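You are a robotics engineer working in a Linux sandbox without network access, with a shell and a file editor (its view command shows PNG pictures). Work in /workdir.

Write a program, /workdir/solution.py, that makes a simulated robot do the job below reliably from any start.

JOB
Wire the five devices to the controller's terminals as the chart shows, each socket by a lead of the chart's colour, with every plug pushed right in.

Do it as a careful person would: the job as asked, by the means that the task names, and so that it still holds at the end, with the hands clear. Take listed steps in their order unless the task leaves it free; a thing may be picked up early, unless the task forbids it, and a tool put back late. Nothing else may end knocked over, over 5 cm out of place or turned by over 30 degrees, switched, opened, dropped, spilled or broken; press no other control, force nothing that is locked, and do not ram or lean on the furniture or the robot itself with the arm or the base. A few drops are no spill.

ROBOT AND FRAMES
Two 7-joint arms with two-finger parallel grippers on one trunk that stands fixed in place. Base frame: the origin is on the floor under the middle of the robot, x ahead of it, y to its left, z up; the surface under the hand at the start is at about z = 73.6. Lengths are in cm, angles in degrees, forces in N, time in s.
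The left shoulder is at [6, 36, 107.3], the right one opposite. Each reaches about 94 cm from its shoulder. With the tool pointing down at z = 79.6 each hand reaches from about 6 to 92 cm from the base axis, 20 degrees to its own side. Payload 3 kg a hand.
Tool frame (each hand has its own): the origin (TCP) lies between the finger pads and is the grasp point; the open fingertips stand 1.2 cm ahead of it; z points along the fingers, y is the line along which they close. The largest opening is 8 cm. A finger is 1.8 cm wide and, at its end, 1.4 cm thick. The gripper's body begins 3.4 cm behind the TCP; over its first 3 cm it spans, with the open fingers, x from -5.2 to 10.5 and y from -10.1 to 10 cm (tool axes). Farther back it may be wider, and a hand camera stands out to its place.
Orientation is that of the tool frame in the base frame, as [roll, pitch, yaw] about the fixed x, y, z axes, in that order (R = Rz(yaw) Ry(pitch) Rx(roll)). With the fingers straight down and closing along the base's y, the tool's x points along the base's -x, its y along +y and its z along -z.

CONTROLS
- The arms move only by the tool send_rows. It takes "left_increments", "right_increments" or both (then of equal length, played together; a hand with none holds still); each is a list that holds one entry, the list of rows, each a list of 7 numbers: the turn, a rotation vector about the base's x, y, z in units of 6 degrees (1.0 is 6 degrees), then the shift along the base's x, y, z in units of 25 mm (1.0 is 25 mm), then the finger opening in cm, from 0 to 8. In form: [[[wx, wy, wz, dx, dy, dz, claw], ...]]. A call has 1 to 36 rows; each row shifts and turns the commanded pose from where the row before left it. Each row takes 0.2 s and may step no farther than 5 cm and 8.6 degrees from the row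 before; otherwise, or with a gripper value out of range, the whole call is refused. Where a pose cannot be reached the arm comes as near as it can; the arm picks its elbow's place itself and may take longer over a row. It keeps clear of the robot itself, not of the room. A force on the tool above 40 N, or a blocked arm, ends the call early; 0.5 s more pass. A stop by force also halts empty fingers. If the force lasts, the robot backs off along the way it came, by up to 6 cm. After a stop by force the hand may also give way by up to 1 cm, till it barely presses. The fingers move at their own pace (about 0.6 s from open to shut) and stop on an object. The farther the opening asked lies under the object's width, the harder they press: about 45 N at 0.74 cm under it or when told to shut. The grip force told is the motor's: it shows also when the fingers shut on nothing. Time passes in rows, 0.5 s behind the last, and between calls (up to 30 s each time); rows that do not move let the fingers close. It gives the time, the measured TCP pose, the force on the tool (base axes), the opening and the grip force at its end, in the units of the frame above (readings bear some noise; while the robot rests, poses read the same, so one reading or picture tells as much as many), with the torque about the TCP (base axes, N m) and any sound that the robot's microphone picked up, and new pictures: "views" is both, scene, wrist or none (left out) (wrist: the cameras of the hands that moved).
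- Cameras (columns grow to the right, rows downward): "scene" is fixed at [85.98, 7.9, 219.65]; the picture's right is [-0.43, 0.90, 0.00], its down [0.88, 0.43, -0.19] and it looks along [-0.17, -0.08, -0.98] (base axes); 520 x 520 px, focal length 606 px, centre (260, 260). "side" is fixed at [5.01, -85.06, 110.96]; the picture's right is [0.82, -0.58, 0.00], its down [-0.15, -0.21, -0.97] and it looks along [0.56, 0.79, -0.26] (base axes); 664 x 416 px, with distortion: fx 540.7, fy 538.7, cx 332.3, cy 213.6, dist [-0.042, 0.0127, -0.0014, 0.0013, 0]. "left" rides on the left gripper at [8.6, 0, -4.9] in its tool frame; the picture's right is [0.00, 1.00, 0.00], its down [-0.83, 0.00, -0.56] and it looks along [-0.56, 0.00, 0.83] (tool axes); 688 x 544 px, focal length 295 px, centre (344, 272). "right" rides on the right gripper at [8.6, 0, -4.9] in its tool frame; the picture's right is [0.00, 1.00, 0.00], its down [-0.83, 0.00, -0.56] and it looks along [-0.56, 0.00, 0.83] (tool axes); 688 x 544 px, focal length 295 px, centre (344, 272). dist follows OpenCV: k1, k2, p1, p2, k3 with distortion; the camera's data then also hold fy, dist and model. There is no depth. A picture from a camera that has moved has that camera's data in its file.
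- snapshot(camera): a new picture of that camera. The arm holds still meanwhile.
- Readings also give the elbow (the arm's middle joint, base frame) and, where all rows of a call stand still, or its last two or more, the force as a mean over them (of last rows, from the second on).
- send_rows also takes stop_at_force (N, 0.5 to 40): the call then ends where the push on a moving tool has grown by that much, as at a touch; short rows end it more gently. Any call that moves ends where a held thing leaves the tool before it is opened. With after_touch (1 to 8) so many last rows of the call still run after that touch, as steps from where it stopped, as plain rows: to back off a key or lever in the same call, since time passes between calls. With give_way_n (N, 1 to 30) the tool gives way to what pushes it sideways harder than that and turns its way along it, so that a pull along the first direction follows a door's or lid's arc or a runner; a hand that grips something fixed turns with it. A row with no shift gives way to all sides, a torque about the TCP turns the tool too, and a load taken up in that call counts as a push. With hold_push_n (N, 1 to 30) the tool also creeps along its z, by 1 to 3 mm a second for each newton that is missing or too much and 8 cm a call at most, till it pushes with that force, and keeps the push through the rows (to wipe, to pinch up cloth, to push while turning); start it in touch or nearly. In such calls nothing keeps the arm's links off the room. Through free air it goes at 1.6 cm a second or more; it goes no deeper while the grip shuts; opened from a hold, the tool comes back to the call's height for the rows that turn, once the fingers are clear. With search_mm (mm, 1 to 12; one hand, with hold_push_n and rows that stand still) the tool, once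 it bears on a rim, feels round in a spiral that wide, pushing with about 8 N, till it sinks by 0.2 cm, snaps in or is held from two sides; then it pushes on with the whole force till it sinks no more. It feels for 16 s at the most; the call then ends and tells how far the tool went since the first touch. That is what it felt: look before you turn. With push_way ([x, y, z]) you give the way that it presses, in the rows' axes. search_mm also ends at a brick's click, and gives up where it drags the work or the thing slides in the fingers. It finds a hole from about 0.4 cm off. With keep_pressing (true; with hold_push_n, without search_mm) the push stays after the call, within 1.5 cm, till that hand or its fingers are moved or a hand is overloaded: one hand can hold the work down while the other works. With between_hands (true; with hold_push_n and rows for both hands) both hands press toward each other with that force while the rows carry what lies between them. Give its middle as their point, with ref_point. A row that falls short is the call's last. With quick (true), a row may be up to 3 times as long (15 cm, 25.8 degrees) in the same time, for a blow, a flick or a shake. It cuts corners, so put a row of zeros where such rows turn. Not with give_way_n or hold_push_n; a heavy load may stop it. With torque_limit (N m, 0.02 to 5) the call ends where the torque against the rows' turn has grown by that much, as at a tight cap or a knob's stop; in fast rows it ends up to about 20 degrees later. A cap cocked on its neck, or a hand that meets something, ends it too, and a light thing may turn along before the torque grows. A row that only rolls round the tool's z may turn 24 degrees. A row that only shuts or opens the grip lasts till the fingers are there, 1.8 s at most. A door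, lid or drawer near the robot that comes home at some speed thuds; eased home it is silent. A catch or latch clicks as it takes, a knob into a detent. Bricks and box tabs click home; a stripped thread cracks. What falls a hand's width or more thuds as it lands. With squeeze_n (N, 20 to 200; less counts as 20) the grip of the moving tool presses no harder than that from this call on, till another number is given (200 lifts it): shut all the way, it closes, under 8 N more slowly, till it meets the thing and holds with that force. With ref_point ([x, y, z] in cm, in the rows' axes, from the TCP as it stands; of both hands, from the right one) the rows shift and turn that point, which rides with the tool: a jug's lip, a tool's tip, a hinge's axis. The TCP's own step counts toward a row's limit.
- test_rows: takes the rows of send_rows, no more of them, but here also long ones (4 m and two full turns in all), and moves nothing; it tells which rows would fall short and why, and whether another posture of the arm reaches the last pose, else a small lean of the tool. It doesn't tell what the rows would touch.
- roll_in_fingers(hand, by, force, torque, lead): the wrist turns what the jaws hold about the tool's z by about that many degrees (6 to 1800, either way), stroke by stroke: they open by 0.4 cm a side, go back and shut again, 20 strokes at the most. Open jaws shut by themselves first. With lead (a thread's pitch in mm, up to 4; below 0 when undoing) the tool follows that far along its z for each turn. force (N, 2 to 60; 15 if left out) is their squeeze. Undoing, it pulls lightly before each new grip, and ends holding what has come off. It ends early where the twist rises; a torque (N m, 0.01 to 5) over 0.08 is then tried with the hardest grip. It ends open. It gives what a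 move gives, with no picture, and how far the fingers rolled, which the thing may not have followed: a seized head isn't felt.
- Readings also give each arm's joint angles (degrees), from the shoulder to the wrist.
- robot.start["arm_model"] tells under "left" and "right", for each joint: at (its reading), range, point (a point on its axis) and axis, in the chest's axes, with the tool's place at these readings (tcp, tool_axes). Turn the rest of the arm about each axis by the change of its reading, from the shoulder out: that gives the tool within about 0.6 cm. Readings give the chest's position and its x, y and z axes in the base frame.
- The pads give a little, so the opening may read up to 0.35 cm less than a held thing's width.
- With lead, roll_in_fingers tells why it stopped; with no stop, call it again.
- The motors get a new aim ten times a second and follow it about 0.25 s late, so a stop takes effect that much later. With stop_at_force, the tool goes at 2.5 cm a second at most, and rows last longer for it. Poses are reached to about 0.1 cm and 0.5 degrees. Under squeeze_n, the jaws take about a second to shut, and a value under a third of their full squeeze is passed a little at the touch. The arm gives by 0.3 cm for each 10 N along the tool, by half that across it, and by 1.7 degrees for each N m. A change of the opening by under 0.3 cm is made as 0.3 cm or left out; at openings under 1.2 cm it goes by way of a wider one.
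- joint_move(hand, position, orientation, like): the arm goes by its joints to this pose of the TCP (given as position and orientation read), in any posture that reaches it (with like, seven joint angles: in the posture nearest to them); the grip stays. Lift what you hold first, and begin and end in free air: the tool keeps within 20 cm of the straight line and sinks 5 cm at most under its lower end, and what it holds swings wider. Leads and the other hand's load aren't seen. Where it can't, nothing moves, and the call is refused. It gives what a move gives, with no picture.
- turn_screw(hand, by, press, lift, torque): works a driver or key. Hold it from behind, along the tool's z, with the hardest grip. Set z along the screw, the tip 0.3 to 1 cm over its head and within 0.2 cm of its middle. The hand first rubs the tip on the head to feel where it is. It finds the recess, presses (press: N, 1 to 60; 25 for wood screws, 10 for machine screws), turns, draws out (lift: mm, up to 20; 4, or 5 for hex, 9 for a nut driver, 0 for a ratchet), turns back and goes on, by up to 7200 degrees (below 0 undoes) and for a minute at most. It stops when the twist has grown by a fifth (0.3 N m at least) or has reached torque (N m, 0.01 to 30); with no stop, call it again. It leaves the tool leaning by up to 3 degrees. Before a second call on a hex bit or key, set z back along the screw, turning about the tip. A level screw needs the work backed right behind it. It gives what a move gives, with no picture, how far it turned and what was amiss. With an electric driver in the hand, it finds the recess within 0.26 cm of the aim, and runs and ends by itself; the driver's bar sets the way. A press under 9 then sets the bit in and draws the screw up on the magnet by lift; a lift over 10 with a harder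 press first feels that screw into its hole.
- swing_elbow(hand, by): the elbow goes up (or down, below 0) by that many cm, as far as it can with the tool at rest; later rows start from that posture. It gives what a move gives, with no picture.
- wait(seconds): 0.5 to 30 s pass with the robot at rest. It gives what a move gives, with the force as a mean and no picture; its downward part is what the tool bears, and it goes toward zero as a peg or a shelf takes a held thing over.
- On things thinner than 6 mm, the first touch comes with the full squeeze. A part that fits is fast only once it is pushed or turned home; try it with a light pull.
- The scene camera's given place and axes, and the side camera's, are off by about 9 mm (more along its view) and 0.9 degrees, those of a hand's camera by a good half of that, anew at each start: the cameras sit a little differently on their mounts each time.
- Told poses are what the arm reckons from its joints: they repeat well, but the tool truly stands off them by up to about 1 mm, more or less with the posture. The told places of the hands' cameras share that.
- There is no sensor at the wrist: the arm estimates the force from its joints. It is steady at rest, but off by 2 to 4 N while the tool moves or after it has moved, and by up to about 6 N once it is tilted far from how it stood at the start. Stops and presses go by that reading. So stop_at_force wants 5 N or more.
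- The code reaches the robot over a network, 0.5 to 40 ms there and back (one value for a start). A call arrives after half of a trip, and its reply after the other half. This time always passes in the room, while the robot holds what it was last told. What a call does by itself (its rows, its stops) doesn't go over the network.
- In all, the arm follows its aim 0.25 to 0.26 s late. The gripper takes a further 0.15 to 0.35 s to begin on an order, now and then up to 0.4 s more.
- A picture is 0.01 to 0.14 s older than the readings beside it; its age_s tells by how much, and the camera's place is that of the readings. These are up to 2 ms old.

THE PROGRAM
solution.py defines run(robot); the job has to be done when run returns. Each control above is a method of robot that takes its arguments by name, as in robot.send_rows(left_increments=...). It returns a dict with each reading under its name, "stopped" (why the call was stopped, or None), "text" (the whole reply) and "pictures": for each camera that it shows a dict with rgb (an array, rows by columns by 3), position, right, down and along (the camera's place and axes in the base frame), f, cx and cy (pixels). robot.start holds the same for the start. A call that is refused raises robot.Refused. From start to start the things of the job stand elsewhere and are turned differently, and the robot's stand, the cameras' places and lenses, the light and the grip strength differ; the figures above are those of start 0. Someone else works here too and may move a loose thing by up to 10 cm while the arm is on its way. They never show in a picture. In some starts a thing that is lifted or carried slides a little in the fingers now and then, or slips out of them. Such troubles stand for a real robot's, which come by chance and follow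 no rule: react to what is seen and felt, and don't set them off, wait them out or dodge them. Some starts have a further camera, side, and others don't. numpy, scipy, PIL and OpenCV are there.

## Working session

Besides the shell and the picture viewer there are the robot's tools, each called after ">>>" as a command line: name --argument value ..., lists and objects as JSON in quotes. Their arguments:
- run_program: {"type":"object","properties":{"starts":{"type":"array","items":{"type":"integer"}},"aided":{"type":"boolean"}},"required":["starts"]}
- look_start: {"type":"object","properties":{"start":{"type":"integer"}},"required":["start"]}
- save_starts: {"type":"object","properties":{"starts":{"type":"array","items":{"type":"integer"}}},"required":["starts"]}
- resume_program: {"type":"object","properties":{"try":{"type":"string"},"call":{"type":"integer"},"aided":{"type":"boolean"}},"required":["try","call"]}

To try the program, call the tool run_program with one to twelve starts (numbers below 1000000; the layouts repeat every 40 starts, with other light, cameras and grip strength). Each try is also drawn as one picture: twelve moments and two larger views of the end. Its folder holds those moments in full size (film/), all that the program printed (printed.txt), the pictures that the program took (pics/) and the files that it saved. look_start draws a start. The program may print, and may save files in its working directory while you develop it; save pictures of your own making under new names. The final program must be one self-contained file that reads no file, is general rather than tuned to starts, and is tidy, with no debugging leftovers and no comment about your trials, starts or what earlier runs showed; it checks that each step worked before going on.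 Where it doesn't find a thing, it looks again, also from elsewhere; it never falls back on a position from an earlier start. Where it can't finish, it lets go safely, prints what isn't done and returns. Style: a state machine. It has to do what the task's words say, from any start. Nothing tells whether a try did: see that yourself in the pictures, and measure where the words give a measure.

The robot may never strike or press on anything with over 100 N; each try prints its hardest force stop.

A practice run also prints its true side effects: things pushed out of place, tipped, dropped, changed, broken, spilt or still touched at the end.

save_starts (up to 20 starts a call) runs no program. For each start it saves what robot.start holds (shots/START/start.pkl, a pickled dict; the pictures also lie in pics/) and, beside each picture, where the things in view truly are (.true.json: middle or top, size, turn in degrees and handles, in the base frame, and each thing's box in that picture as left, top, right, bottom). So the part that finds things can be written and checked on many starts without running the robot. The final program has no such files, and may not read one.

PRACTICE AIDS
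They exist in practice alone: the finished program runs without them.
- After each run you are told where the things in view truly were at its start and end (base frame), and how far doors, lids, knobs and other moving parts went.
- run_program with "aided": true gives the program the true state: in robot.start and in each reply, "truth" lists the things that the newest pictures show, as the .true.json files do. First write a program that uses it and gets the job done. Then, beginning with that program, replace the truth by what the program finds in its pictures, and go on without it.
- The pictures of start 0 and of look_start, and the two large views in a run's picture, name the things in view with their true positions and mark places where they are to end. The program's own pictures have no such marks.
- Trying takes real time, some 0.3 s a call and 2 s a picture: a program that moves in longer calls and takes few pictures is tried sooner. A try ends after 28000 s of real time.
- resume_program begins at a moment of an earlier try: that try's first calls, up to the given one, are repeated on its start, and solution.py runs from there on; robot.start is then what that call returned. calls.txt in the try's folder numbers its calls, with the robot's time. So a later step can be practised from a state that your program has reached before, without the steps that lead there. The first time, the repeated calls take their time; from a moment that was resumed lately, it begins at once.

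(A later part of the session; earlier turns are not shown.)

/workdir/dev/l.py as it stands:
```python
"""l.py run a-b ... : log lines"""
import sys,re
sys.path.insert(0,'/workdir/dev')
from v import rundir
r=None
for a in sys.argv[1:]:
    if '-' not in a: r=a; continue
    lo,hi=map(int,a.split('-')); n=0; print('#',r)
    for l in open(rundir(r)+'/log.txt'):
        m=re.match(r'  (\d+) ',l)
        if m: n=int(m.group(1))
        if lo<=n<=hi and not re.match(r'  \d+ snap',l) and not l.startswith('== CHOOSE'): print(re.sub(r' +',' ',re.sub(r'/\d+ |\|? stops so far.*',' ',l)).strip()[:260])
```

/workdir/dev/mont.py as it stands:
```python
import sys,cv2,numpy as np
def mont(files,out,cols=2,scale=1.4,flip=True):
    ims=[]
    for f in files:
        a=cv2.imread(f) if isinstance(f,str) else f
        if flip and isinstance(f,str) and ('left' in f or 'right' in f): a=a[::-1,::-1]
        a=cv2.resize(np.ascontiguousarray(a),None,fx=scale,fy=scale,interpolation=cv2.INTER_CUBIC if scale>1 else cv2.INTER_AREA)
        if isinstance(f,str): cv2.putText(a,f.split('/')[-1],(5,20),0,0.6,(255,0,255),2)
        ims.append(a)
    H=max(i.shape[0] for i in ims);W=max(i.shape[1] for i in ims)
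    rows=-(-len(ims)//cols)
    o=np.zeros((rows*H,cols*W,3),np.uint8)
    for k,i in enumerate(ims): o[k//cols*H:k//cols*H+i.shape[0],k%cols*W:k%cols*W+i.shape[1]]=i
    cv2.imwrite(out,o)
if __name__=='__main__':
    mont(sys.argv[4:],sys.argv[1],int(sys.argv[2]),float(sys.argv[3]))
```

```bash
cd /workdir && cat dev/spy.py dev/x_run.py dev/util.py dev/why.py dev/v.py dev/s.py | head -400
```

```text
# ---- practice-only logging
import pickle, time, copy, traceback
np.set_printoptions(suppress=True, precision=2, linewidth=200)
_LOG = open('log.txt', 'w', buffering=1) if __name__ != 'solution' or True else None
_T0 = time.time()
def log(*a): print(*a, file=_LOG)
class Spy:
    def __init__(s, robot): s._r = robot; s.start = robot.start; s.Refused = robot.Refused; s.n = 0; s.job = None
    def __getattr__(s, name):
        def call(**k):
            s.n += 1
            try: r = getattr(s._r, name)(**k)
            except s.Refused as e: log('  %d NOTE refused' % s.n, name, e); raise
            with open('replies.pkl', 'ab') as f:
                pickle.dump((s.n, name, k, {**r, 'pictures': {c: {a: b for a, b in p.items() if a != 'rgb'} for c, p in r.get('pictures', {}).items()}}), f)
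            if name == 'snapshot': log('  %d snap %s' % (s.n, k['camera']))
            elif name == 'test_rows':
                if 'every row' not in r['text']: log('  %d test' % s.n, list(k)[0][:1], r['text'][:170].replace('\n', ' | '))
            else:
                hands = [h for h in HANDS if h + '_increments' in k or k.get('hand') == h]
                b = s.job.bench; o = []
                for h in hands:
                    p, a = b.from_base(np.array(r[h + '_position']), Rotation.from_euler('xyz', r[h + '_orientation'], degrees=True).as_matrix())
                    q = s.job.rig.as_pose(h, p, a)
                    o.append('%s%s y%.0f t%.1f F%s w%.2f' % (h[0], p, q.yaw, q.tilt, (np.array(r[h + '_force']) @ b.axes).round().astype(int), r[h + '_width']))
                extra = [l for l in r['text'].split('\n') if l.strip() and not l.startswith(('left_', 'right_', 'chest', 'clock', 'left joints', 'right joints')) and l != r['stopped']]
                log('  %d %.1f/%d' % (s.n, r['clock'], time.time() - _T0), *o, *(('JOINT', np.round(s.job.rig.reply[k['hand'] + '_joint angles']).astype(int), np.round(r[k['hand'] + '_joint angles']).astype(int)) if name == 'joint_move' else ()), ('STOP ' + re.sub(r'stopped in row \d+ .\w+ hand.: |; the commanded pose.*|the force on the tool changed by as much as was ', '', r['stopped'])[:130]) if r['stopped'] else '', ' | '.join(e[:110] for e in extra))
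            return r
        return call
_fit = fit_plug
def fit_plug(sights, guess, spread, *a):
    p, c = _fit(sights, guess, spread, *a)
    if spread is not LYING_SPREAD and not _QUIET:
        log('   FIT', COLOUR_NAMES[p.colour], p.middle, 'y%.1f p%.1f' % (p.yaw, p.pitch), 'd', (p.middle - guess.middle) @ facing(guess.yaw), 'dy%.1f dp%.1f' % (p.yaw - guess.yaw, p.pitch - guess.pitch), np.array([s.agreement(p) for s in sights]).ravel(), 'c%.0f' % c)
    return p, c
_gap = Job.gap_seen
def _gap_seen(j, sight, socket):
    global _QUIET
    _QUIET = True; g = _gap(j, sight, socket); _QUIET = False
    if j.state_now is not State.INSPECT: log('   GAP', _name(socket), '%.2f' % g)
    else: j.gaps.setdefault(_name(socket), []).append(round(float(g), 2))
    return g
Job.gap_seen = _gap_seen
_QUIET = False
def _name(s): return 'DT'[s[0]] + str(s[1]) if s else '-'
def _dump(j, n):
    b = j.bench
    pickle.dump(dict(values=b.values, grey=b.grey, solids=[s.corners for s in b.solids], doubtful=j.doubtful, mates=j.mates, seats={k: vars(v) for k, v in j.seats.items()},
        seated=j.seated, tries=j.tries, clutter=j.clutter.astype('f4'), opening=j.rig.opening, yaw=j.rig.yaw), open('state_%03d.pkl' % n, 'wb'))
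def _load(j, d):
    b = j.bench; b.values = d['values']; b.grey = d['grey']; b.solids = [Solid(c) for c in d['solids']]
    j.seats = {k: Plug(**v) for k, v in d['seats'].items()}
    for k in 'mates seated doubtful'.split(): setattr(j, k, d.get(k, set()))
    j.clutter = d['clutter'].astype(float); j.rig.opening = d['opening']; j.rig.yaw = d['yaw']
RESUME = None
LIMIT = None
def run(robot):
    spy = Spy(robot); j = spy.job = Job(spy); state = State.LOCATE
    if RESUME:
        import base64, zlib
        _load(j, pickle.loads(zlib.decompress(base64.b64decode(RESUME[1])))); state = State.CHOOSE; spy.n = RESUME[0]
    chosen = 0
    try:
        while state is not State.DONE:
            if state is State.CHOOSE:
                _dump(j, spy.n); chosen += 1
                if LIMIT and chosen > LIMIT: state = State.FINISH
            g = j.grip
            log('==', state.name, _name(j.socket), 'try', j.tries[j.socket], *(('%s cost %.2f' % (g.hand, g.cost), g.pose.place, 'y%.0f t%.0f' % (g.pose.yaw, g.pose.tilt), COLOUR_NAMES[g.colour], g.pull) if state in (State.GRASP, State.TUG, State.CARRY) else ()),
                *(('off', j.hold.offset, 'lean %.1f skew %.1f' % (j.hold.lean, j.hold.skew)) if state in (State.ALIGN, State.INSERT) else ()),
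                *(('short %.2f' % j.shortfall(),) if state in (State.RELEASE, State.PRESS) else ()))
            j.state_now = state
            if state is State.INSPECT: j.gaps = {}
            state = j.step(state)
            if j.state_now is State.INSPECT: log('   GAPS', j.gaps)
    except Exception:
        log(traceback.format_exc()); raise
    print('tries', {_name(s): n for s, n in j.tries.items() if n > 1}, 'sounds', j.rig.sounds, 'clock', j.rig.reply['clock'], 'gaps', {k: round(float(np.median([x for x in v if x < 9] or [9])), 2) for k, v in getattr(j, 'gaps', {}).items()})
import json,glob,cv2,numpy as np,sys,os
sys.path.insert(0,'/workdir/dev')
from mont import mont
def load_src(*parts):
    ns={'__name__':'sol'}
    import types; m=types.ModuleType('sol'); sys.modules['sol']=m
    for f in sorted(glob.glob('/workdir/src/p*.py')):
        exec(compile(open(f).read(),f,'exec'),m.__dict__)
    return m
def pic(f):
    d=json.load(open(f[:-4]+'.json')); d['rgb']=cv2.imread(f)[...,::-1]; return d
import pickle
def survey_data(S,pat='runs/008*'):
    for d in sorted(glob.glob('/workdir/'+pat)):
        b=S.Bench(); b.values=pickle.load(open(d+'/bench.pkl','rb'))
        yield int(d.split('start')[1]),b,{h:[S.Camera.of(pic(f)) for f in sorted(glob.glob(f'{d}/pics/*_{h}.png'))[1:]] for h in S.HANDS}
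CAX=np.array([[0,1,0],[-.829,0,-.559],[-.559,0,.829]]).T
def tool_of(S,told):
    st=tool_of.__dict__.setdefault('st',pickle.load(open('/workdir/shots/0/start.pkl','rb')))
    c0=S.Camera.of(st['pictures']['left']); T=S.DOWN
    cp=(c0.position-st['left_position'])@T; ax=T.T@c0.axes
    R=told.axes@ax.T
    return told.position-R@cp,R
def sight(S,b,h,told):
    p,R=b.from_base(*tool_of(S,told)); return S.Sight(b,h,told,p+R@S.FINGER_CORNER)
PAL=np.array([[0,0,255],[0,255,255],[0,255,0],[255,80,0]])
def draw(S,s,plugs=(),k=2,mask=False,lines=()):
    im=np.ascontiguousarray(s.camera.rgb[...,::-1])
    if mask: im=np.clip(im*.3+np.einsum('chw,cd->hwd',s.cover,PAL)*.7,0,255).astype('u1')
    im=cv2.resize(im,None,fx=k,fy=k,interpolation=cv2.INTER_CUBIC)
    I=lambda q:np.round(((np.asarray(q)+.5)*k-.5)*8).astype('i4')
    for p in plugs:
        for hl in p.hulls(s.camera): cv2.polylines(im,[I(hl)],True,(255,255,255),1,cv2.LINE_AA,3)
        cv2.polylines(im,[I(s.camera.project(p.point([0,-1.6])))],False,(255,0,255),1,cv2.LINE_AA,3)
    for l in lines: cv2.polylines(im,[I(s.camera.project(l))],False,(255,255,255),1,cv2.LINE_AA,3)
    return np.ascontiguousarray(im[::-1,::-1])
def benches(S):
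    D=pickle.load(open('/workdir/tmp/d008.pkl','rb'))
    for n,b,V in survey_data(S):
        b.values,b.grey,place=D[n]; b.outline_unit(); b.solids.append(S.chart_stand(place)); yield n,b,V
from v import rundir,snaps
class Try:
    """a finished try, for offline work"""
    def __init__(s,S,r):
        s.S=S; s.d=rundir(r); s.snaps=snaps(s.d); s.rep={}; s.log=open(s.d+'/log.txt').read()
        with open(s.d+'/replies.pkl','rb') as f:
            while True:
                try: n,name,k,rep=pickle.load(f); s.rep[n]=(name,k,rep)
                except EOFError: break
        s.states=sorted(int(f.split('_')[-1][:-4]) for f in glob.glob(s.d+'/state_*.pkl'))
    def job(s,call):
        S=s.S; n=max([k for k in s.states if k<=call] or s.states[:1]); d=pickle.load(open(s.d+'/state_%03d.pkl'%n,'rb'))
        k=max(k for k in s.rep if k<=call and 'left_position' in s.rep[k][2])
        class R:
            start={**pickle.load(open('/workdir/shots/0/start.pkl','rb')),**s.rep[k][2]}
            def snapshot(self,camera): return {'pictures':{camera:pic(s.snaps[call])}}
        j=S.Job(R()); b=j.bench; b.values=d['values']; b.grey=d['grey']; b.solids=[S.Solid(c) for c in d['solids']]
        j.seats={k:S.Plug(**v) for k,v in d['seats'].items()}
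        for k in 'mates seated'.split(): setattr(j,k,d[k])
        return j
    def hand(s,call): return s.rep[call][1]['camera']
    def calls(s,state):
        import re
        for m in re.finditer(r'== %s ([DT])(\d)([^\n]*)\n(?:  [^\n]*\n)*?  (\d+) snap'%state,s.log): yield ('DT'.index(m[1]),int(m[2])),int(m[4]),m[3]
"""why.py run:call:socket[:c] ..."""
import sys,time; sys.path.insert(0,'/workdir/dev')
from util import *
np.set_printoptions(suppress=True,precision=1,linewidth=200)
S=load_src(); ims=[]
for a in sys.argv[1:]:
    r,c,so,*cl=a.split(':'); T=Try(S,r); c=min(k for k in T.snaps if k>=int(c)); j=T.job(c); j.socket=('DT'.index(so[0]),int(so[1])); t0=time.time()
    j.clutter=pickle.load(open(T.d+'/state_%03d.pkl'%max(k for k in T.states if k<=c),'rb'))['clutter'].astype(float)
    sc=j.look(T.hand(c)); print(a,'plugs',[(p.middle[:2],round(p.yaw)) for p in sc.plugs if p.colour==j.seat.colour]); seats=(); hands=j.hands()
    if j.anchor:
        po=sc.pair_off(j.seat.colour,[j.anchor]); p,course=po[j.anchor]; leads=[S.Lead(j.seat.colour,course,p,None,course)]
    elif cl:
        seats=[seat for socket, seat in j.seats.items() if socket[0]==0 and socket>=j.socket]; hands=S.HANDS
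        leads=[l for k in S.COLOURS if k!=j.seat.colour for l in j.loose_leads(sc,k) if S.landing_depth(j.seat,l.points)>0]; print([S.landing_depth(j.seat,l.points).round(1) for l in leads])
    else: leads=j.loose_leads(sc,j.seat.colour)
    lines=[l.course for l in leads if l.course is not None]
    for l in leads:
        g=sorted(S.plug_grips(j.rig,sc,l.plug,j.holds()),key=lambda g:g.cost) if l.plug and not cl else []
        t=sorted(S.tugs(j.rig,sc,l,j.clutter,hands,seats),key=lambda g:g.cost) if not j.anchor else []
        print('  lead',len(l.points),l.plug and l.plug.middle[:2],l.partner and l.partner.middle[:2],'grips',[(x.hand[0],round(float(x.cost),1)) for x in g[:2]],'tugs',[(x.hand[0],round(float(x.cost),1),x.pose.place[:2],round(x.pose.yaw),x.pull[:2]) for x in t[:1]],'%.0fs'%(time.time()-t0))
        for x in g[:1]+t[:1]:
            for s in (1,-1): lines.append(x.pose.place+np.array([[a,s*(x.opening/2+b),1.2] for a,b in ((-.9,0),(.9,0),(.9,1.43),(-.9,1.43),(-.9,0))])@x.pose.axes.T)
            if x.pull is not None: lines.append(np.array([x.pose.place,x.pose.place+x.pull])*(1,1,0))
    ims.append(draw(S,sc.sight,sc.plugs,1,True,lines)[100:])
mont(ims,'/workdir/tmp/m.png',2,1)
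"""v.py run cols scale [crop=x0,y0,x1,y1] call... (call may be run:call) -> tmp/m.png"""
import sys,glob,re,os,cv2,numpy as np
sys.path.insert(0,'/workdir/dev')
from mont import mont
def rundir(r):
    a,b=r.split('.'); return glob.glob('/workdir/runs/%03d_*start%s'%(int(a),b))[0]
def snaps(d):
    calls=[int(m) for m in re.findall(r'^  (\d+) snap',open(d+'/log.txt').read(),re.M)]
    fs=sorted([f for f in glob.glob(d+'/pics/*.png') if int(os.path.basename(f).split('_')[0])>0],key=lambda f:int(os.path.basename(f).split('_')[0]))
    return dict(zip(calls[::-1],fs[::-1]))
if __name__=='__main__':
    if os.path.exists('/workdir/tmp/m.png'): os.remove('/workdir/tmp/m.png')
    r=sys.argv[1]; ims=[]; crop=None; k=float(sys.argv[3])
    for c in sys.argv[4:]:
        if c.startswith('crop='): crop=[int(x) for x in c[5:].split(',')] if c[5:] else None; continue
        if ':' in c: r,c=c.split(':')
        sn=snaps(rundir(r)); c=str(min(k for k in sn if k>=int(c))); f=sn[int(c)]; a=cv2.imread(f)
        if 'left' in f or 'right' in f: a=a[::-1,::-1]
        if crop: a=a[crop[1]:crop[3],crop[0]:crop[2]]
        a=cv2.resize(np.ascontiguousarray(a),None,fx=k,fy=k,interpolation=cv2.INTER_CUBIC if k>1 else cv2.INTER_AREA)
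        cv2.putText(a,r+':'+c,(3,14),0,0.5,(255,0,255),2); ims.append(a)
    mont(ims,'/workdir/tmp/m.png',int(sys.argv[2]),1)
"""s.py run... : one line for each attempt"""
import sys,re,glob
sys.path.insert(0,'/workdir/dev')
from v import rundir
bad='-b' in sys.argv
for r in [a for a in sys.argv[1:] if a[0]!='-']:
  for d in ([rundir(r)] if '.' in r else sorted(glob.glob('/workdir/runs/%03d_*'%int(r)))):
    print('#',d.split('/')[-1]); t=open(d+'/log.txt').read()
    for part in t.split('== CHOOSE')[1:]:
        o=[];name=''
        for l in part.split('\n')[1:]:
            if l.startswith('=='):
                w=l.split(); name=name or w[2]+'/'+w[4]; o.append(w[1][:3]+(w[5][0]+w[7][:-3] if w[1] in('GRASP','TUG') else ''))
            elif ' snap ' in l and 'heard' not in l: o.append(l.split()[0])
            else:
                for k,v in (('left the tool','SLIP'),('heard: snap','*'),('pop','POP'),('thud','THUD'),('it sank','srch'),(' test ','t'),('Traceback','CRASH'),('passed its limit','FORCE'),('blocked','BLOCK'),('NOTE','NOTE'),('out of reach','FAR')):
                    if k in l: o.append(v+(l.split()[0] if v.isupper() and v!='NOTE' else ''))
        s=re.sub(r'( t){3,}',lambda m:' t%d'%(len(m[0])//2),' '.join(o))
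        if not bad or not re.fullmatch(r'(CLE[ \d]+)?FIN[ \dt]+GRA\S+[ \d]+CAR[ \d]+ALI[ \d]+INS( \*)?( srch)? PRE( \*)? REL \d+',s) or '*' not in s: print(' ',name,s)
```

```bash
cd /workdir && python3 dev/s.py -b 17.20 17.23 17.10 | cut -c1-420
```

```text
# 017_start20
  D1/1 CLE 78 FIN TUGr14 82
  D1/2 CLE 94 FIN GRAl10 98 CAR ALI 106 INS srch PRE PUS *
  D5/1 CLE 333 FIN TUGl18 337
  D5/2 CLE 340 FIN TUGl17 344
  D5/3 CLE 347 FIN TUGl16 351
  D5/4 CLE 361 FIN TUGl17 365
  D5/5 CLE 368 FIN TUGl17 372
  D5/6 CLE 375 FIN TUGl20 379
  D5/7 CLE 382 FIN TUGl17 386
  D5/8 CLE 389 FIN TUGl17 393
  D5/9 CLE 396 FIN TUGl18 400
  D5/10 CLE 403 FIN TUGl17 407
  D5/11 CLE 410 FIN TUGl16 414
  D5/12 CLE 417 FIN TUGl17 421
  D6/1 CLE 424 FIN TUGr18 427
  D9/1 CLE 610 FIN 612 614 TUGr21 617
  D9/2 CLE 619 FIN 621 623 TUGr21 626
  D9/3 CLE 628 FIN 630 632 TUGr22 635
  D9/4 CLE 637 FIN 639 641 TUGr22 644
  D9/5 CLE 646 FIN 648 650 TUGr22 653
  D9/6 CLE 655 FIN 657 659 TUGr21 662
  D9/7 CLE 664 FIN 666 668 TUGr21 671
  D9/8 CLE 673 FIN 675 677 TUGr24 680
  D9/9 CLE 682 FIN 684 686 TUGr22 689
  D9/10 CLE 691 FIN 693 695 TUGr22 698
  D9/11 CLE 700 FIN 702 704 TUGr21 707
  D9/12 CLE 709 FIN 711 713 TUGr21 716
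  D9/12 INS 719 721 724 726
  D5/7 CLE 728 FIN TUGl17 732
  D5/8 CLE 735 FIN TUGl16 739
  D5/9 CLE 742 FIN TUGl16 746
  D5/10 CLE 749 FIN TUGl17 753 FORCE756
  D5/11 CLE 763 FIN TUGl17 767
  D5/12 CLE 770 FIN TUGl16 774
  D9/7 CLE 777 FIN 779 781 TUGr21 784
  D9/8 CLE 786 FIN 788 790 TUGr21 793
  D9/9 CLE 795 FIN 797 799 TUGr21 802
  D9/10 CLE 804 FIN 806 808 TUGr22 811
  D9/11 CLE 813 FIN 815 817 TUGr22 820
  D9/12 CLE 822 FIN 824 826 TUGr21 829
  D9/12 INS 832 834 837 839
  D5/7 CLE 841 FIN TUGl16 845
  D5/8 CLE 858 FIN 860 862 865 TUGl20 868
  D5/9 CLE 881 FIN 883 885 888 GRAl19 891
  D5/10 CLE 894 FIN 896 898 901 GRAl19 904
  D5/11 CLE 907 FIN 909 911 914 916 TUGl22 919
  D5/12 CLE 931 FIN 933 935 940 942 TUGl21 945
  D9/7 CLE 957 FIN 959 961 TUGr21 964
  D9/8 CLE 966 FIN 968 970 TUGr21 973
  D9/9 CLE 975 FIN 977 979 TUGr22 982
  D9/10 CLE 984 FIN 986 988 TUGr22 991
  D9/11 CLE 993 FIN 995 997 TUGr23 1000
  D9/12 CLE 1002 FIN 1004 1006 TUGr21 1009
  D9/12 INS 1012 1014 1017 1019 FIN
# 017_start23
  D0/1 CLE 24 FIN TUGl17 27
  D4/1 CLE 268 FIN 270 272 TUGl26 275
  D4/2 CLE 277 FIN 279 281 TUGl27 284
  D4/3 CLE 286 FIN 288 290 TUGl27 293
  D4/4 CLE 295 FIN 297 299 TUGl28 302
  D4/5 CLE 304 FIN 306 308 TUGl28 311
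  D4/6 CLE 313 FIN 315 317 TUGl28 320
  D4/7 CLE 322 FIN 324 326 TUGl26 329
  D4/8 CLE 331 FIN 333 335 TUGl27 338
  D4/9 CLE 340 FIN 342 344 TUGl27 347
  D4/10 CLE 349 FIN 351 353 TUGl28 356
  D4/11 CLE 358 FIN 360 362 TUGl28 365
  D4/12 CLE 367 FIN 369 371 TUGl28 374
  D5/1 CLE 377 FIN TUGr17 380
  D8/1 CLE 560 FIN 562 564 567 TUGl16 570
  D8/2 CLE 582 FIN 584 586 589 GRAl15 592 CAR SET
  D8/3 CLE 606 FIN 608 610 613 615 TUGr10 619
  D8/4 CLE 630 FIN 632 634 637 639 TUGr7 643
  D8/5 CLE 654 FIN 656 658 661 663 TUGl6 668
  D8/6 CLE 680 FIN 682 684 687 689 TUGl8 692
  D8/7 CLE 704 FIN 706 708 711 713 TUGr6 717
  D8/8 CLE 728 FIN 730 732 735 737 TUGr9 741
  D8/9 CLE 752 FIN 754 756 759 761 TUGr12 765
  D8/10 CLE 776 FIN 778 780 783 785 TUGr14 789
  D8/11 CLE 801 FIN 803 805 808 810 TUGr16 814
  D8/12 CLE 825 FIN 827 829 832 834 TUGr17 838
  D9/1 CLE 850 FIN 854 856 859 GRAl18 862 CAR SET THUD872
  D9/2 CLE 875 FIN 877 879 882 884
  D9/7 CLE 887 FIN 889 891 894 896
  D9/12 CLE 901 FIN 903 905 908 910
  D9/16 INS 912 914 917 919
  D4/7 CLE 922 FIN 924 926 TUGl25 929
  D4/8 CLE 931 FIN 933 935 TUGl26 938
  D4/9 CLE 940 FIN 942 944 TUGl26 947
  D4/10 CLE 949 FIN 951 953 TUGl26 956
  D4/11 CLE 958 FIN 960 962 TUGl27 965
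  D4/12 CLE 967 FIN 969 971 TUGl27 974
  D8/7 CLE 977 FIN 979 981 984 986 TUGr19 990
  D8/8 CLE 1001 FIN 1003 1005 1008 1010 TUGr20 1014
  D8/9 CLE 1025 FIN 1027 1029 1032 1034 TUGr21 1038
  D8/10 CLE 1050 FIN 1052 1054 1057 1059 TUGr23 1063
  D8/11 CLE 1075 FIN 1077 1079 1082 1084 TUGr24 1088
  D8/12 CLE 1099 FIN 1101 1103 1106 1108 TUGr24 1112
  D9/7 CLE 1123 FIN 1125 1127 1130 1132
  D9/12 CLE 1135 FIN 1137 1139 1142 1144
  D9/16 INS 1146 1148 1151 1153
  D4/7 CLE 1156 FIN 1158 1160 TUGl25 1163
  D4/8 CLE 1165 FIN 1167 1169 TUGl26 1172
  D4/9 CLE 1174 FIN 1176 1178 TUGl26 1181
  D4/10 CLE 1183 FIN 1185 1187 TUGl26 1190
  D4/11 CLE 1192 FIN 1194 1196 TUGl27 1199
  D4/12 CLE 1201 FIN 1203 1205 TUGl27 1208
  D8/7 CLE 1211 FIN 1213 1215 1218 1220 TUGr25 1224
  D8/8 CLE 1235 FIN 1237 1239 1242 1244 TUGr26 1248
  D8/9 CLE 1259 FIN 1261 1263 1266 1268 TUGr25 1272
  D8/10 CLE 1283 FIN 1285 1287 1290 1292 TUGr26 1296
  D8/11 CLE 1307 FIN 1309 1311 1314 1316
  D9/7 CLE 1319 FIN 1321 1323 1326 1328
  D9/12 CLE 1331 FIN 1333 1335 1338 1340
  D9/16 INS 1342 1344 1347 1349 FIN
# 017_start10
  D0/1 CLE 24 FIN TUGl17 27
  D0/2 CLE 39 FIN TUGl15 42
  D0/3 CLE 53 FIN TUGl13 56
  D1/1 CLE 125 FIN GRAr8 129 CAR ALI 136 INS ALI 144 INS PRE * REL 158
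  D9/1 CLE 613 FIN 615 617 620 TUGl21 623
  D9/2 CLE 636 FIN 638 640 643 GRAl18 646 CAR SET
  D9/3 CLE 661 FIN 663 665 668 670 TUGl12 673
  D9/4 CLE 685 FIN 687 689 692 694 TUGr8 698
  D9/5 CLE 709 FIN 711 713 718 720 TUGl6 723
  D9/6 CLE 736 FIN 738 740 743 745 TUGl8 748
  D9/7 CLE 760 FIN 762 764 767 769 TUGl11 772
  D9/8 CLE 784 FIN 786 788 791 793 TUGl14 796
  D9/9 CLE 809 FIN 811 813 816 818 TUGl16 821
  D9/10 CLE 834 FIN 836 838 841 843 TUGl13 846 FORCE852
  D9/11 CLE 858 FIN 860 862 865 867 TUGl15 870
  D9/12 CLE 883 FIN 885 887 890 892 TUGl15 895
  D9/12 INS 906 908 911 915
  D9/7 CLE 917 FIN 919 921 924 926 TUGl16 929
  D9/8 CLE 941 FIN 943 945 948 950 TUGl13 953
  D9/9 CLE 966 FIN 968 970 973 975 TUGl15 978
  D9/10 CLE 990 FIN 992 994 997 999 TUGl12 1002
  D9/11 CLE 1014 FIN 1016 1018 1021 1023 TUGl14 1026
  D9/12 CLE 1038 FIN 1040 1042 1045 1047 TUGl12 1050
  D9/12 INS 1061 1063 1066 1068
  D9/7 CLE 1070 FIN 1072 1074 1077 1079 TUGl15 1082
  D9/8 CLE 1095 FIN 1097 1099 1102 1104 TUGl13 1107
  D9/9 CLE 1119 FIN 1121 1123 1126 1128 TUGl15 1131
  D9/10 CLE 1144 FIN 1146 1148 1151 1153 TUGl13 1156
  D9/11 CLE 1169 FIN 1171 1173 1176 1178 TUGl14 1181
  D9/12 CLE 1193 FIN 1195 1197 1200 1202 TUGl15 1205
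  D9/12 INS 1217 1219 1222 1224 FIN
```

```bash
cd /workdir && python3 dev/v.py 17.20 3 0.85 333 337 614 617 17.23:272 275 && python3 dev/l.py 17.20 333-338 | cut -c1-220; python3 dev/l.py 17.20 612-618 | cut -c1-220; python3 dev/l.py 17.23 270-276 | cut -c1-220
```

```text
# 17.20
== FIND_LEAD D5 try 1
334 585.7 r[ -9.95 -56.1 26.01] y0 t-0.2 F[-1 0 1] w1.95
== TUG D5 try 1 left cost 18.34 [-0.93 22.64 1.23] y-30 t0 yellow [ 4.92 18.35 0. ]
336 588.9 l[ 5.33 22.62 17.35] y0 t-21.0 F[-1 -3 2] w2.02
== CLEAR D5 try 2
338 593.0 l[-9.93 55.96 25.99] y-0 t0.0 F[ 1 -3 0] w2.02
# 17.20
613 1127.9 r[ 6.03 -31.97 30.09] y0 t-0.2 F[-1 0 0] w1.99
== TUG D9 try 1 right cost 21.63 [ 11.26 -28.38 1.28] y75 t12 blue [-7.07 -7.07 0. ]
616 1132.3 r[ -2.1 -32.29 17.35] y-0 t-20.8 F[-1 1 1] w1.99
== CLEAR D9 try 2
618 1134.4 r[ -4.72 -23.42 22.36] y-0 t-21.0 F[-1 1 0] w1.99
# 17.23
271 494.9 l[ 5.97 31.98 29.99] y0 t0.0 F[-1 1 0] w2.01
== TUG D4 try 1 left cost 26.61 [14.51 43.29 1.28] y30 t12 red [-21.65 12.5 0. ]
274 498.9 l[-1.12 42.39 17.34] y0 t-20.9 F[-3 2 0] w2.01
== CLEAR D4 try 2
276 503.0 l[-10.87 -0.62 22.34] y0 t-21.0 F[-1 2 0] w2.01
```

View /workdir/tmp/m.png

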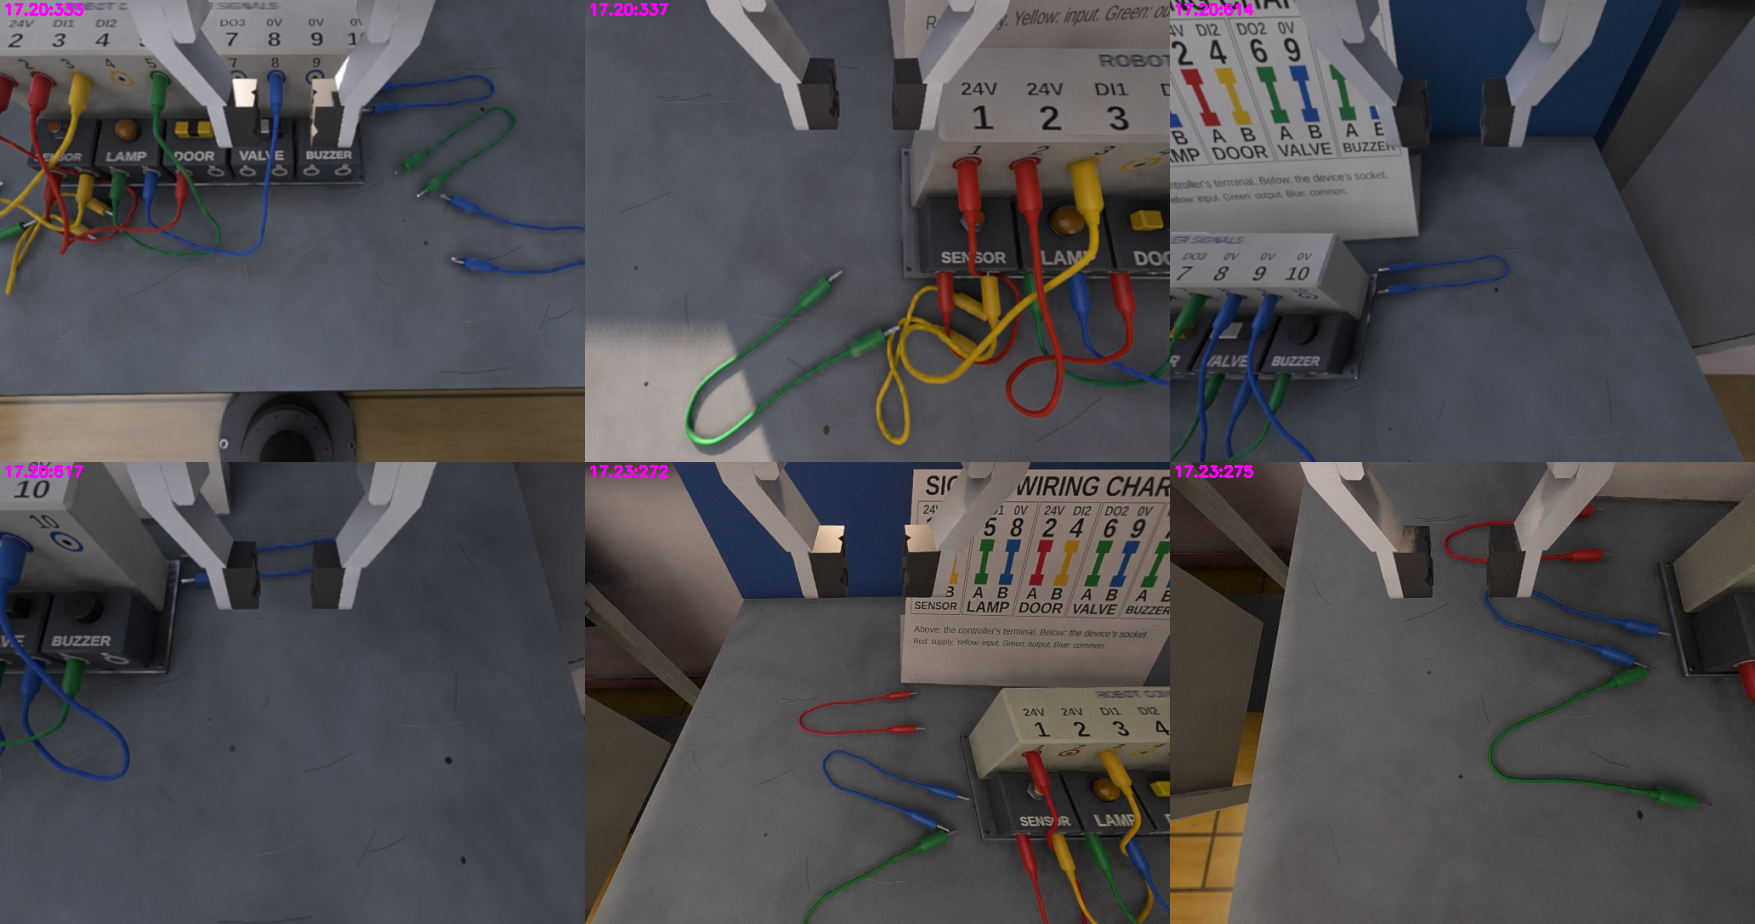

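```bash
cd /workdir && python3 dev/v.py 17.20 3 0.85 22 50 78 17.23:589 606 17.10:661 && python3 dev/l.py 17.23 592-606 | cut -c1-220; python3 dev/l.py 17.10 646-661 | cut -c1-220; python3 dev/l.py 17.23 862-875 | cut -c1-220; python3 dev/s.py -b 17.8 17.2 17.13 17.4 17.3 17.1 17.5 17.6 17.7| cut -c1-200
```

```text
# 17.23
FIT green [-9.33 28.5 0.6 ] y-59.4 p0.4 d [ 0.01 0.01 -0.02] dy0.1 dp0.4 [0.99 0. 1. 0. ] c10
593 1023.2 l[-9.41 28.7 3.5 ] y-59 t0.2 F[-1 3 -1] w2.01
594 1024.6 l[-9.39 28.67 1.81] y-59 t0.2 F[-2 3 1] w2.01
595 1025.9 l[-9.41 28.65 1.47] y-59 t0.2 F[-2 4 1] w2.01
596 1026.6 l[-9.4 28.66 1.58] y-59 t0.2 F[-2 3 0] w2.01
597 1027.9 l[-9.4 28.66 1.58] y-59 t0.2 F[-2 3 0] w1.12
== CARRY D8 try 2 left cost 2.12 [-9.41 28.64 1.37] y-59 t0 green None
598 1035.8 l[-14.83 -13.23 22.21] y24 t0.0 F[ 0 3 -2] w1.12
599 1037.1 l[-9.4 -9.13 15. ] y0 t0.1 F[-2 3 0] w1.12
== SET_DOWN D8 try 2
600 1040.3 l[-17.39 -15.81 4.58] y-55 t0.1 F[0 3 0] w1.12
601 1041.8 l[-17.41 -15.76 2.41] y-55 t0.0 F[-1 3 1] w1.12
602 1042.9 l[-17.4 -15.75 2.41] y-55 t0.0 F[-1 3 1] w2.01
603 1044.4 l[-17.44 -15.72 9.43] y-55 t0.1 F[-2 2 -1] w2.01
== CLEAR D8 try 3
604 1049.6 l[-10.09 56.01 25.98] y-0 t0.2 F[-3 2 0] w2.01
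605 1052.7 r[ -4.71 -19.9 22.32] y-0 t-21.1 F[-1 -1 0] w2.01
== FIND_LEAD D8 try 3
# 17.10
FIT blue [-2.2 33.11 0.68] y-63.1 p-0.3 d [ 0.04 -0.01 0.06] dy0.3 dp-0.4 [0.99 0. 1. 0. ] c10
647 1167.0 l[-2.25 33.25 3.55] y-63 t0.0 F[-1 1 1] w2.85
648 1168.4 l[-2.22 33.14 1.71] y-63 t0.3 F[-1 0 0] w2.85
649 1169.7 l[-2.22 33.09 1.35] y-63 t0.3 F[-1 0 0] w2.85
650 1171.1 l[-2.11 33.12 1.34] y-63 t0.3 F[-1 0 0] w1.15
== CARRY D9 try 2 left cost 2.13 [-2.25 33.21 1.37] y-63 t0 blue None
651 1178.8 l[-22.08 -14.85 36.01] y26 t-0.2 F[-1 1 -2] w1.15
652 1181.6 l[ -9.01 -13.05 15.07] y-0 t0.2 F[0 0 0] w1.15
== SET_DOWN D9 try 2
653 1184.7 l[-16.99 -19.89 4.56] y-55 t0.1 F[0 0 1] w1.15
654 1186.3 l[-16.95 -19.89 2.45] y-55 t0.2 F[0 0 1] w1.15
655 1187.6 l[-16.96 -19.9 2.45] y-55 t0.2 F[0 0 1] w1.95
656 1189.2 l[-17.01 -19.91 9.48] y-55 t0.1 F[-2 0 0] w1.95
== CLEAR D9 try 3
657 1194.3 l[-9.95 56.02 26.01] y-0 t0.0 F[ 1 -1 0] w1.95
658 1198.3 l[-9.94 56.01 26.05] y-0 t0.1 F[0 1 0] w1.95 JOINT [-118 -28 106 115 31 61 -40] [ -6 9 1 116 0 54 -19]
659 1199.2 l[-9.97 56.04 26.02] y-0 t0.1 F[0 1 0] w1.95
660 1202.4 r[ -4.76 -23.77 22.32] y-0 t-21.1 F[-1 -2 0] w2.02
== FIND_LEAD D9 try 3
# 17.23
FIT blue [ 5.02 23.72 0.6 ] y-107.1 p1.1 d [-0.05 0.01 -0.02] dy0.0 dp1.1 [1. 0. 1. 0.] c11
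863 1502.7 l[ 5.18 24.34 3.6 ] y-107 t10.2 F[-1 2 2] w1.98
864 1504.0 l[ 5.15 24.11 1.77] y-107 t10.6 F[0 2 2] w1.98
865 1505.3 l[ 5.19 24.03 1.4 ] y-107 t10.6 F[-2 2 3] w1.98
866 1506.7 l[ 5.2 24.05 1.4 ] y-107 t10.6 F[-2 3 3] w1.14
== CARRY D9 try 1 left cost 3.41 [ 5.12 24.04 1.41] y-107 t10 blue None
867 1514.4 l[-24.24 -14.87 35.95] y30 t0.1 F[-2 4 -1] w1.14
868 1516.9 l[ -9.26 -12.8 15.03] y-0 t10.3 F[-2 4 -1] w1.14
== SET_DOWN D9 try 1
869 1520.0 l[-19.34 -16.67 4.44] y-55 t0.1 F[0 2 0] w1.14
870 1521.6 l[-19.4 -16.54 2.39] y-55 t0.0 F[-1 2 0] w1.14
871 1522.7 l[-19.41 -16.55 2.4 ] y-55 t0.0 F[-1 2 0] w2.03
872 1524.2 l[-19.39 -16.53 9.41] y-55 t0.0 F[-2 3 -1] w2.03 heard: thud, thud
== CLEAR D9 try 2
873 1529.3 l[-9.96 55.96 26.01] y0 t0.0 F[-1 2 0] w2.03
874 1532.5 r[ -4.66 -23.66 22.36] y0 t-20.9 F[-1 -1 -1] w1.99
== FIND_LEAD D9 try 2
# 017_start8
  D0/1 CLE 28 FIN TUGl15 31
  D4/1 CLE 267 TUGr4 271
  D7/1 CLE 459 FIN 461 463 TUGr21 466
  D9/1 CLE 598 FIN 600 602 607 TUGl14 610
  D9/2 CLE 623 FIN 625 627 630 GRAl17 633 CAR SET
  D9/3 CLE 648 FIN 650 652 655 657 TUGl10 660
  D9/4 CLE 672 FIN 674 676 679 681 TUGr7 685
  D9/5 CLE 696 FIN 698 700 705 707 TUGl6 710
  D9/6 CLE 722 FIN 724 726 729 731 TUGl9 734
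  D9/7 CLE 746 FIN 748 750 753 755 TUGl12 758
  D9/8 CLE 770 FIN 772 774 777 779 TUGl13 782
  D9/9 CLE 794 FIN 796 798 801 803 TUGl14 806
  D9/10 CLE 818 FIN 820 822 825 827 TUGl15 830
  D9/11 CLE 842 FIN 844 846 851 853 TUGl14 856
  D9/12 CLE 869 FIN 871 873 876 878 TUGl14 881
  D9/12 INS 892 894 897 899
  D9/7 CLE 901 FIN 903 905 908 910 TUGl14 913
  D9/8 CLE 925 FIN 927 929 932 934 TUGl17 937
  D9/9 CLE 949 FIN 951 953 956 958 TUGl15 961
  D9/10 CLE 974 FIN 976 978 981 983 TUGl17 986
  D9/11 CLE 999 FIN 1001 1003 1006 1008 TUGl15 1011
  D9/12 CLE 1024 FIN 1026 1028 1031 1033 TUGl18 1036
  D9/12 INS 1047 1049 1052 1056
  D9/7 CLE 1060 FIN 1062 1064 1067 1069 GRAl16 1072 CAR SET
  T9/7 INS 1141 1143 1146 1148 FIN
# 017_start2
  T0/1 FIN 55 GRAl0 58 CAR ALI 65 SET
  D2/1 CLE 148 FIN TUGr14 152
  D4/1 CLE 277 FIN 279 281 GRAl16 284 CAR ALI 292 INS PRE PUS * FORCE322
  D5/1 CLE 355 FIN TUGl17 359
  D5/2 CLE 371 FIN 373 375 378 GRAl12 381 CAR ALI 389 INS PRE PUS 412
  D5/3 UNP 414
  D5/4 CLE 424 FIN GRAr4 427
  D5/5 CLE 429 FIN GRAr5 432
  D5/6 CLE 434 FIN GRAr4 437
  D5/7 CLE 439 FIN GRAr4 442
  D5/8 CLE 444 FIN TUGr11 447
  D5/9 CLE 459 FIN TUGr14 462
  D8/1 CLE 638 FIN 640 642 645 TUGl18 648
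  D8/2 CLE 662 FIN 664 666 669 TUGl14 672
  D8/3 CLE 684 FIN 686 688 691 TUGl12 694
  D8/4 CLE 706 FIN 708 710 713 TUGl14 716
  D8/5 CLE 729 FIN 731 733 736 TUGl14 739
  D8/6 CLE 752 FIN TUGl11 756
  D8/7 CLE 770 FIN 772 774 777 TUGl15 780
  D8/8 CLE 793 FIN 795 797 800 GRAl12 803
  D8/9 CLE 806 FIN 808 810 813 GRAl12 816
  D8/10 CLE 819 FIN 821 823 826 GRAl12 829
  D8/11 CLE 834 FIN 836 838 841 GRAl12 844
  D8/12 CLE 847 FIN 849 851 854 TUGl20 857
  T9/1 INS 928 930 933 935
  D8/7 CLE 937 FIN 939 941 944 TUGl17 947
  T6/7 INS 1025 1027 1030 1032 FIN
# 017_start13
  D0/1 CLE 24 FIN TUGl15 27
  D0/2 CLE 39 FIN TUGl10 42
  D1/1 CLE 106 FIN GRAr11 110 CAR SET
  D2/1 CLE 174 FIN TUGr15 178
  D2/2 CLE 190 FIN GRAl11 194 CAR THUD199 ALI 202 INS PRE * REL 217
  T1/1 FIN 335 GRAl0 338 CAR ALI 345 SET
  D5/1 CLE 379 FIN 381 383 386 TUGl15 389
  D5/2 CLE 401 FIN GRAl8 405 CAR SLIP410
  D7/1 CLE 529 FIN TUGr19 532
  D9/1 CLE 659 FIN 661 663 GRAr17 666 CAR ALI 673 INS PRE * REL 691 PUS
  T9/1 INS 731 733 736 738 FIN
# 017_start4
  D0/1 CLE 24 FIN TUGl14 27
  D1/1 CLE 93 FIN GRAr7 97 CAR ALI 104 INS PRE PUS 128
  D1/2 UNP 131 CAR ALI 146 INS PRE * REL 161
  D8/1 CLE 545 FIN 547 549 552 TUGl16 555
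  D9/1 CLE 631 FIN 633 635 638 GRAl17 641 CAR ALI 649 INS PRE * REL 665 PUS
  T9/1 FIN 680 682
  D9/2 UNP 684 POP692 CAR ALI 700 INS srch PRE * REL 717
  T9/2 INS 749 751 754 756 FIN
# 017_start3
  D1/1 CLE 83 FIN TUGl16 86
  D1/2 CLE 97 FIN GRAl17 100 CAR ALI 108 INS PRE PUS *
  D5/1 CLE 347 FIN GRAr14 350 CAR ALI 357 INS PRE * REL 376 PUS
  T9/1 INS 665 667 670 672 FIN
# 017_start1
  D2/1 CLE 130 FIN TUGr11 134
  D4/1 CLE 259 FIN 261 TUGl19 264
  D9/1 CLE 574 FIN 576 578 581 TUGl18 584
  D9/2 CLE 597 FIN 599 601 604 GRAl16 607 CAR ALI 615 INS srch PRE * REL 629 PUS SLIP634
  T9/1 INS 668 672 675 677 FIN
# 017_start5
  D0/1 CLE 24 FIN TUGl15 27
  D0/2 CLE 39 FIN TUGl9 42
  D5/1 CLE 334 FIN TUGr12 337
  T9/1 INS 640 642 645 649 FIN
# 017_start6
  D0/1 CLE 24 TUGl6 27
  D0/2 CLE 41 FIN TUGl13 44
  D0/3 CLE 55 FIN TUGl12 58
  D7/1 CLE 470 FIN GRAr12 473
  D7/2 CLE 475 FIN TUGr13 478
  D8/1 CLE 542 FIN 544 546 549 TUGl15 552
  T9/1 INS 691 693 696 698 FIN
# 017_start7
  D5/1 CLE 326 TUGr4 329
  D5/2 CLE 342 FIN TUGr18 345
  D5/3 CLE 357 FIN TUGr19 360
  D6/1 CLE 440 FIN TUGr18 443
  D9/1 CLE 625 FIN 627 629 632 TUGl18 635
  D9/2 CLE 647 FIN 649 651 654 656 GRAl17 659 CAR SLIP664
  T9/1 INS 741 743 746 750 FIN
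```

View /workdir/tmp/m.png

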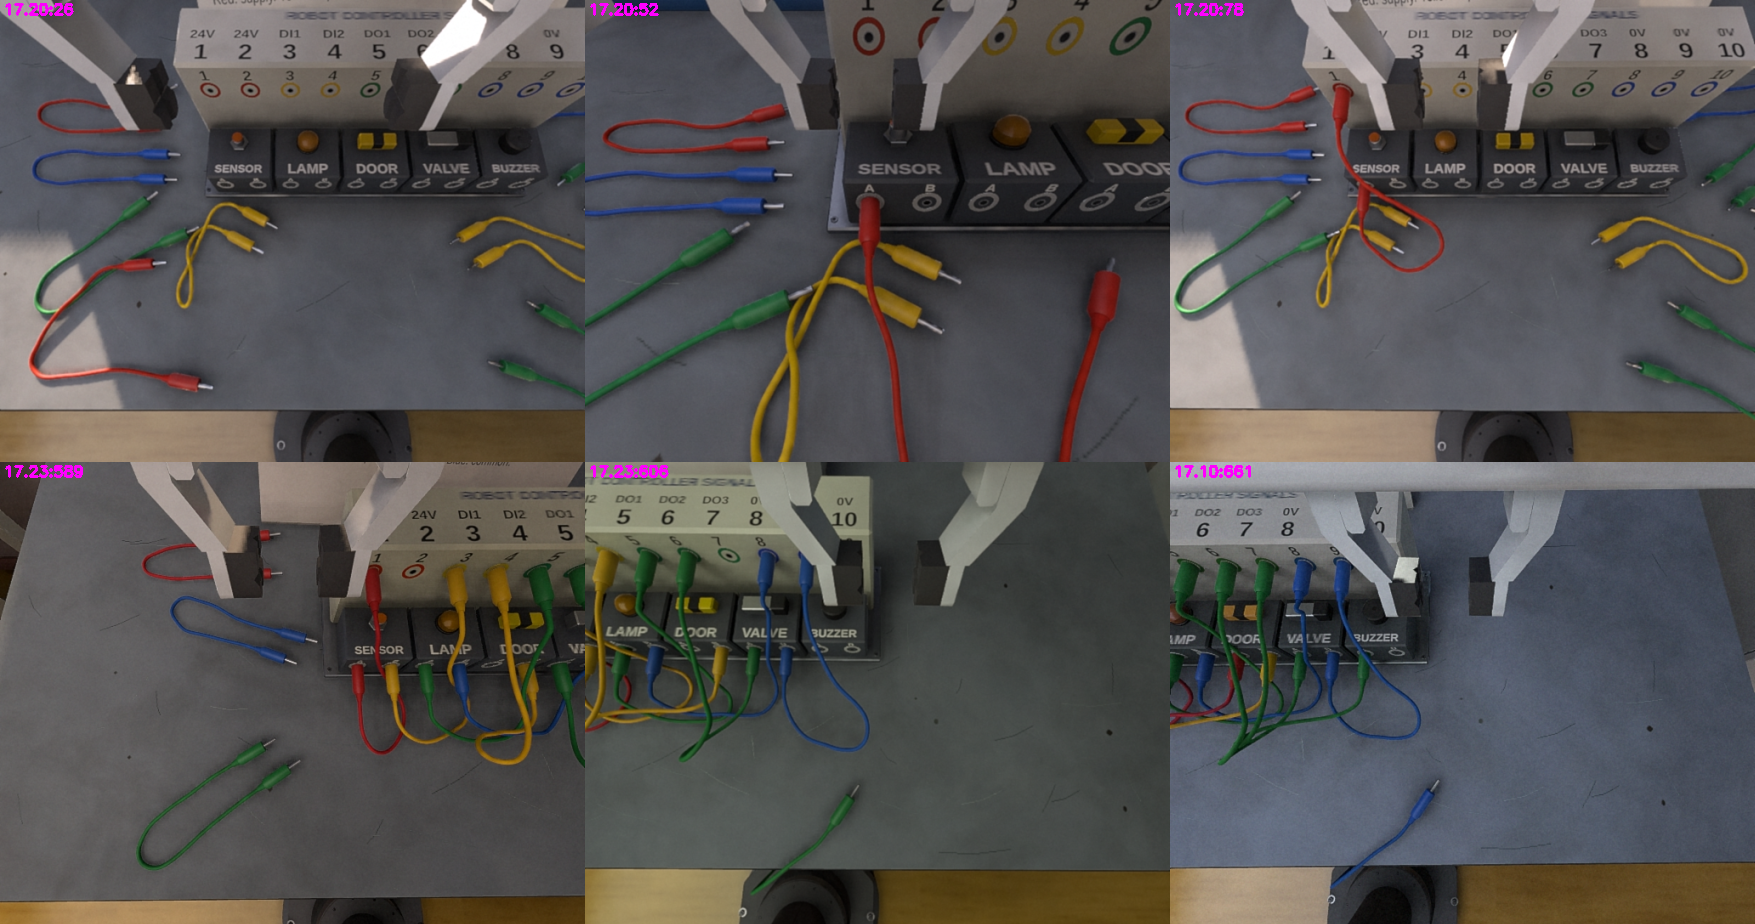

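```bash
cd /workdir && python3 dev/v.py 17.2 4 0.65 645 648 672 694 716 739 756 780 800 803 857 947 && grep -E "== (TUG|GRASP) D8" runs/017_start2/log.txt | cut -c1-150; python3 dev/l.py 17.2 803-804 | cut -c1-220
```

```text
== TUG D8 try 1 left cost 18.01 [-7.38 28.37  1.23] y30 t0 green [-1.81 -6.76  0.  ]
== TUG D8 try 2 left cost 14.41 [-10.39  20.55   1.23] y15 t0 green [-1.81 -6.76  0.  ]
== TUG D8 try 3 left cost 12.22 [-10.35  14.44   1.23] y0 t0 green [-2.83  2.83  0.  ]
== TUG D8 try 4 left cost 14.88 [-7.44 18.45  1.23] y15 t0 green [-2.    3.46  0.  ]
== TUG D8 try 5 left cost 14.39 [-14.42  18.55   1.23] y45 t0 green [ 1.81 -6.76  0.  ]
== TUG D8 try 6 left cost 11.83 [-13.41  11.87   1.23] y30 t0 green [1.04 3.86 0.  ]
== TUG D8 try 7 left cost 15.33 [-4.48 23.73  1.23] y-15 t0 green [-2.    3.46  0.  ]
== GRASP D8 try 8 left cost 12.95 [-15.08  14.65   1.37] y-166 t0 green None
== GRASP D8 try 9 left cost 12.99 [-15.06  14.67   1.37] y-166 t0 green None
== GRASP D8 try 10 left cost 12.96 [-15.08  14.67   1.37] y-166 t0 green None
== GRASP D8 try 11 left cost 12.99 [-15.06  14.66   1.37] y-166 t0 green None
== TUG D8 try 12 left cost 20.01 [-11.59  17.45   1.23] y60 t0 green [-1.04  3.86  0.  ]
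== TUG D8 try 7 left cost 17.51 [-7.95 27.46  1.23] y60 t0 green [-7.  0.  0.]
== GRASP D8 try 8 left cost 11.22 [-17.09  17.35   1.43] y-104 t15 green None
# 17.2
FIT green [-14.45 15.09 0.9 ] y-144.1 p3.4 d [-0.27 -0.01 0.28] dy2.2 dp3.1 [0.98 0.22 0.95 0.19] c282
== CLEAR D8 try 9
804 1437.5 l[-9.92 56.05 26.18] y-0 t-0.2 F[3 0 0] w2.62
```

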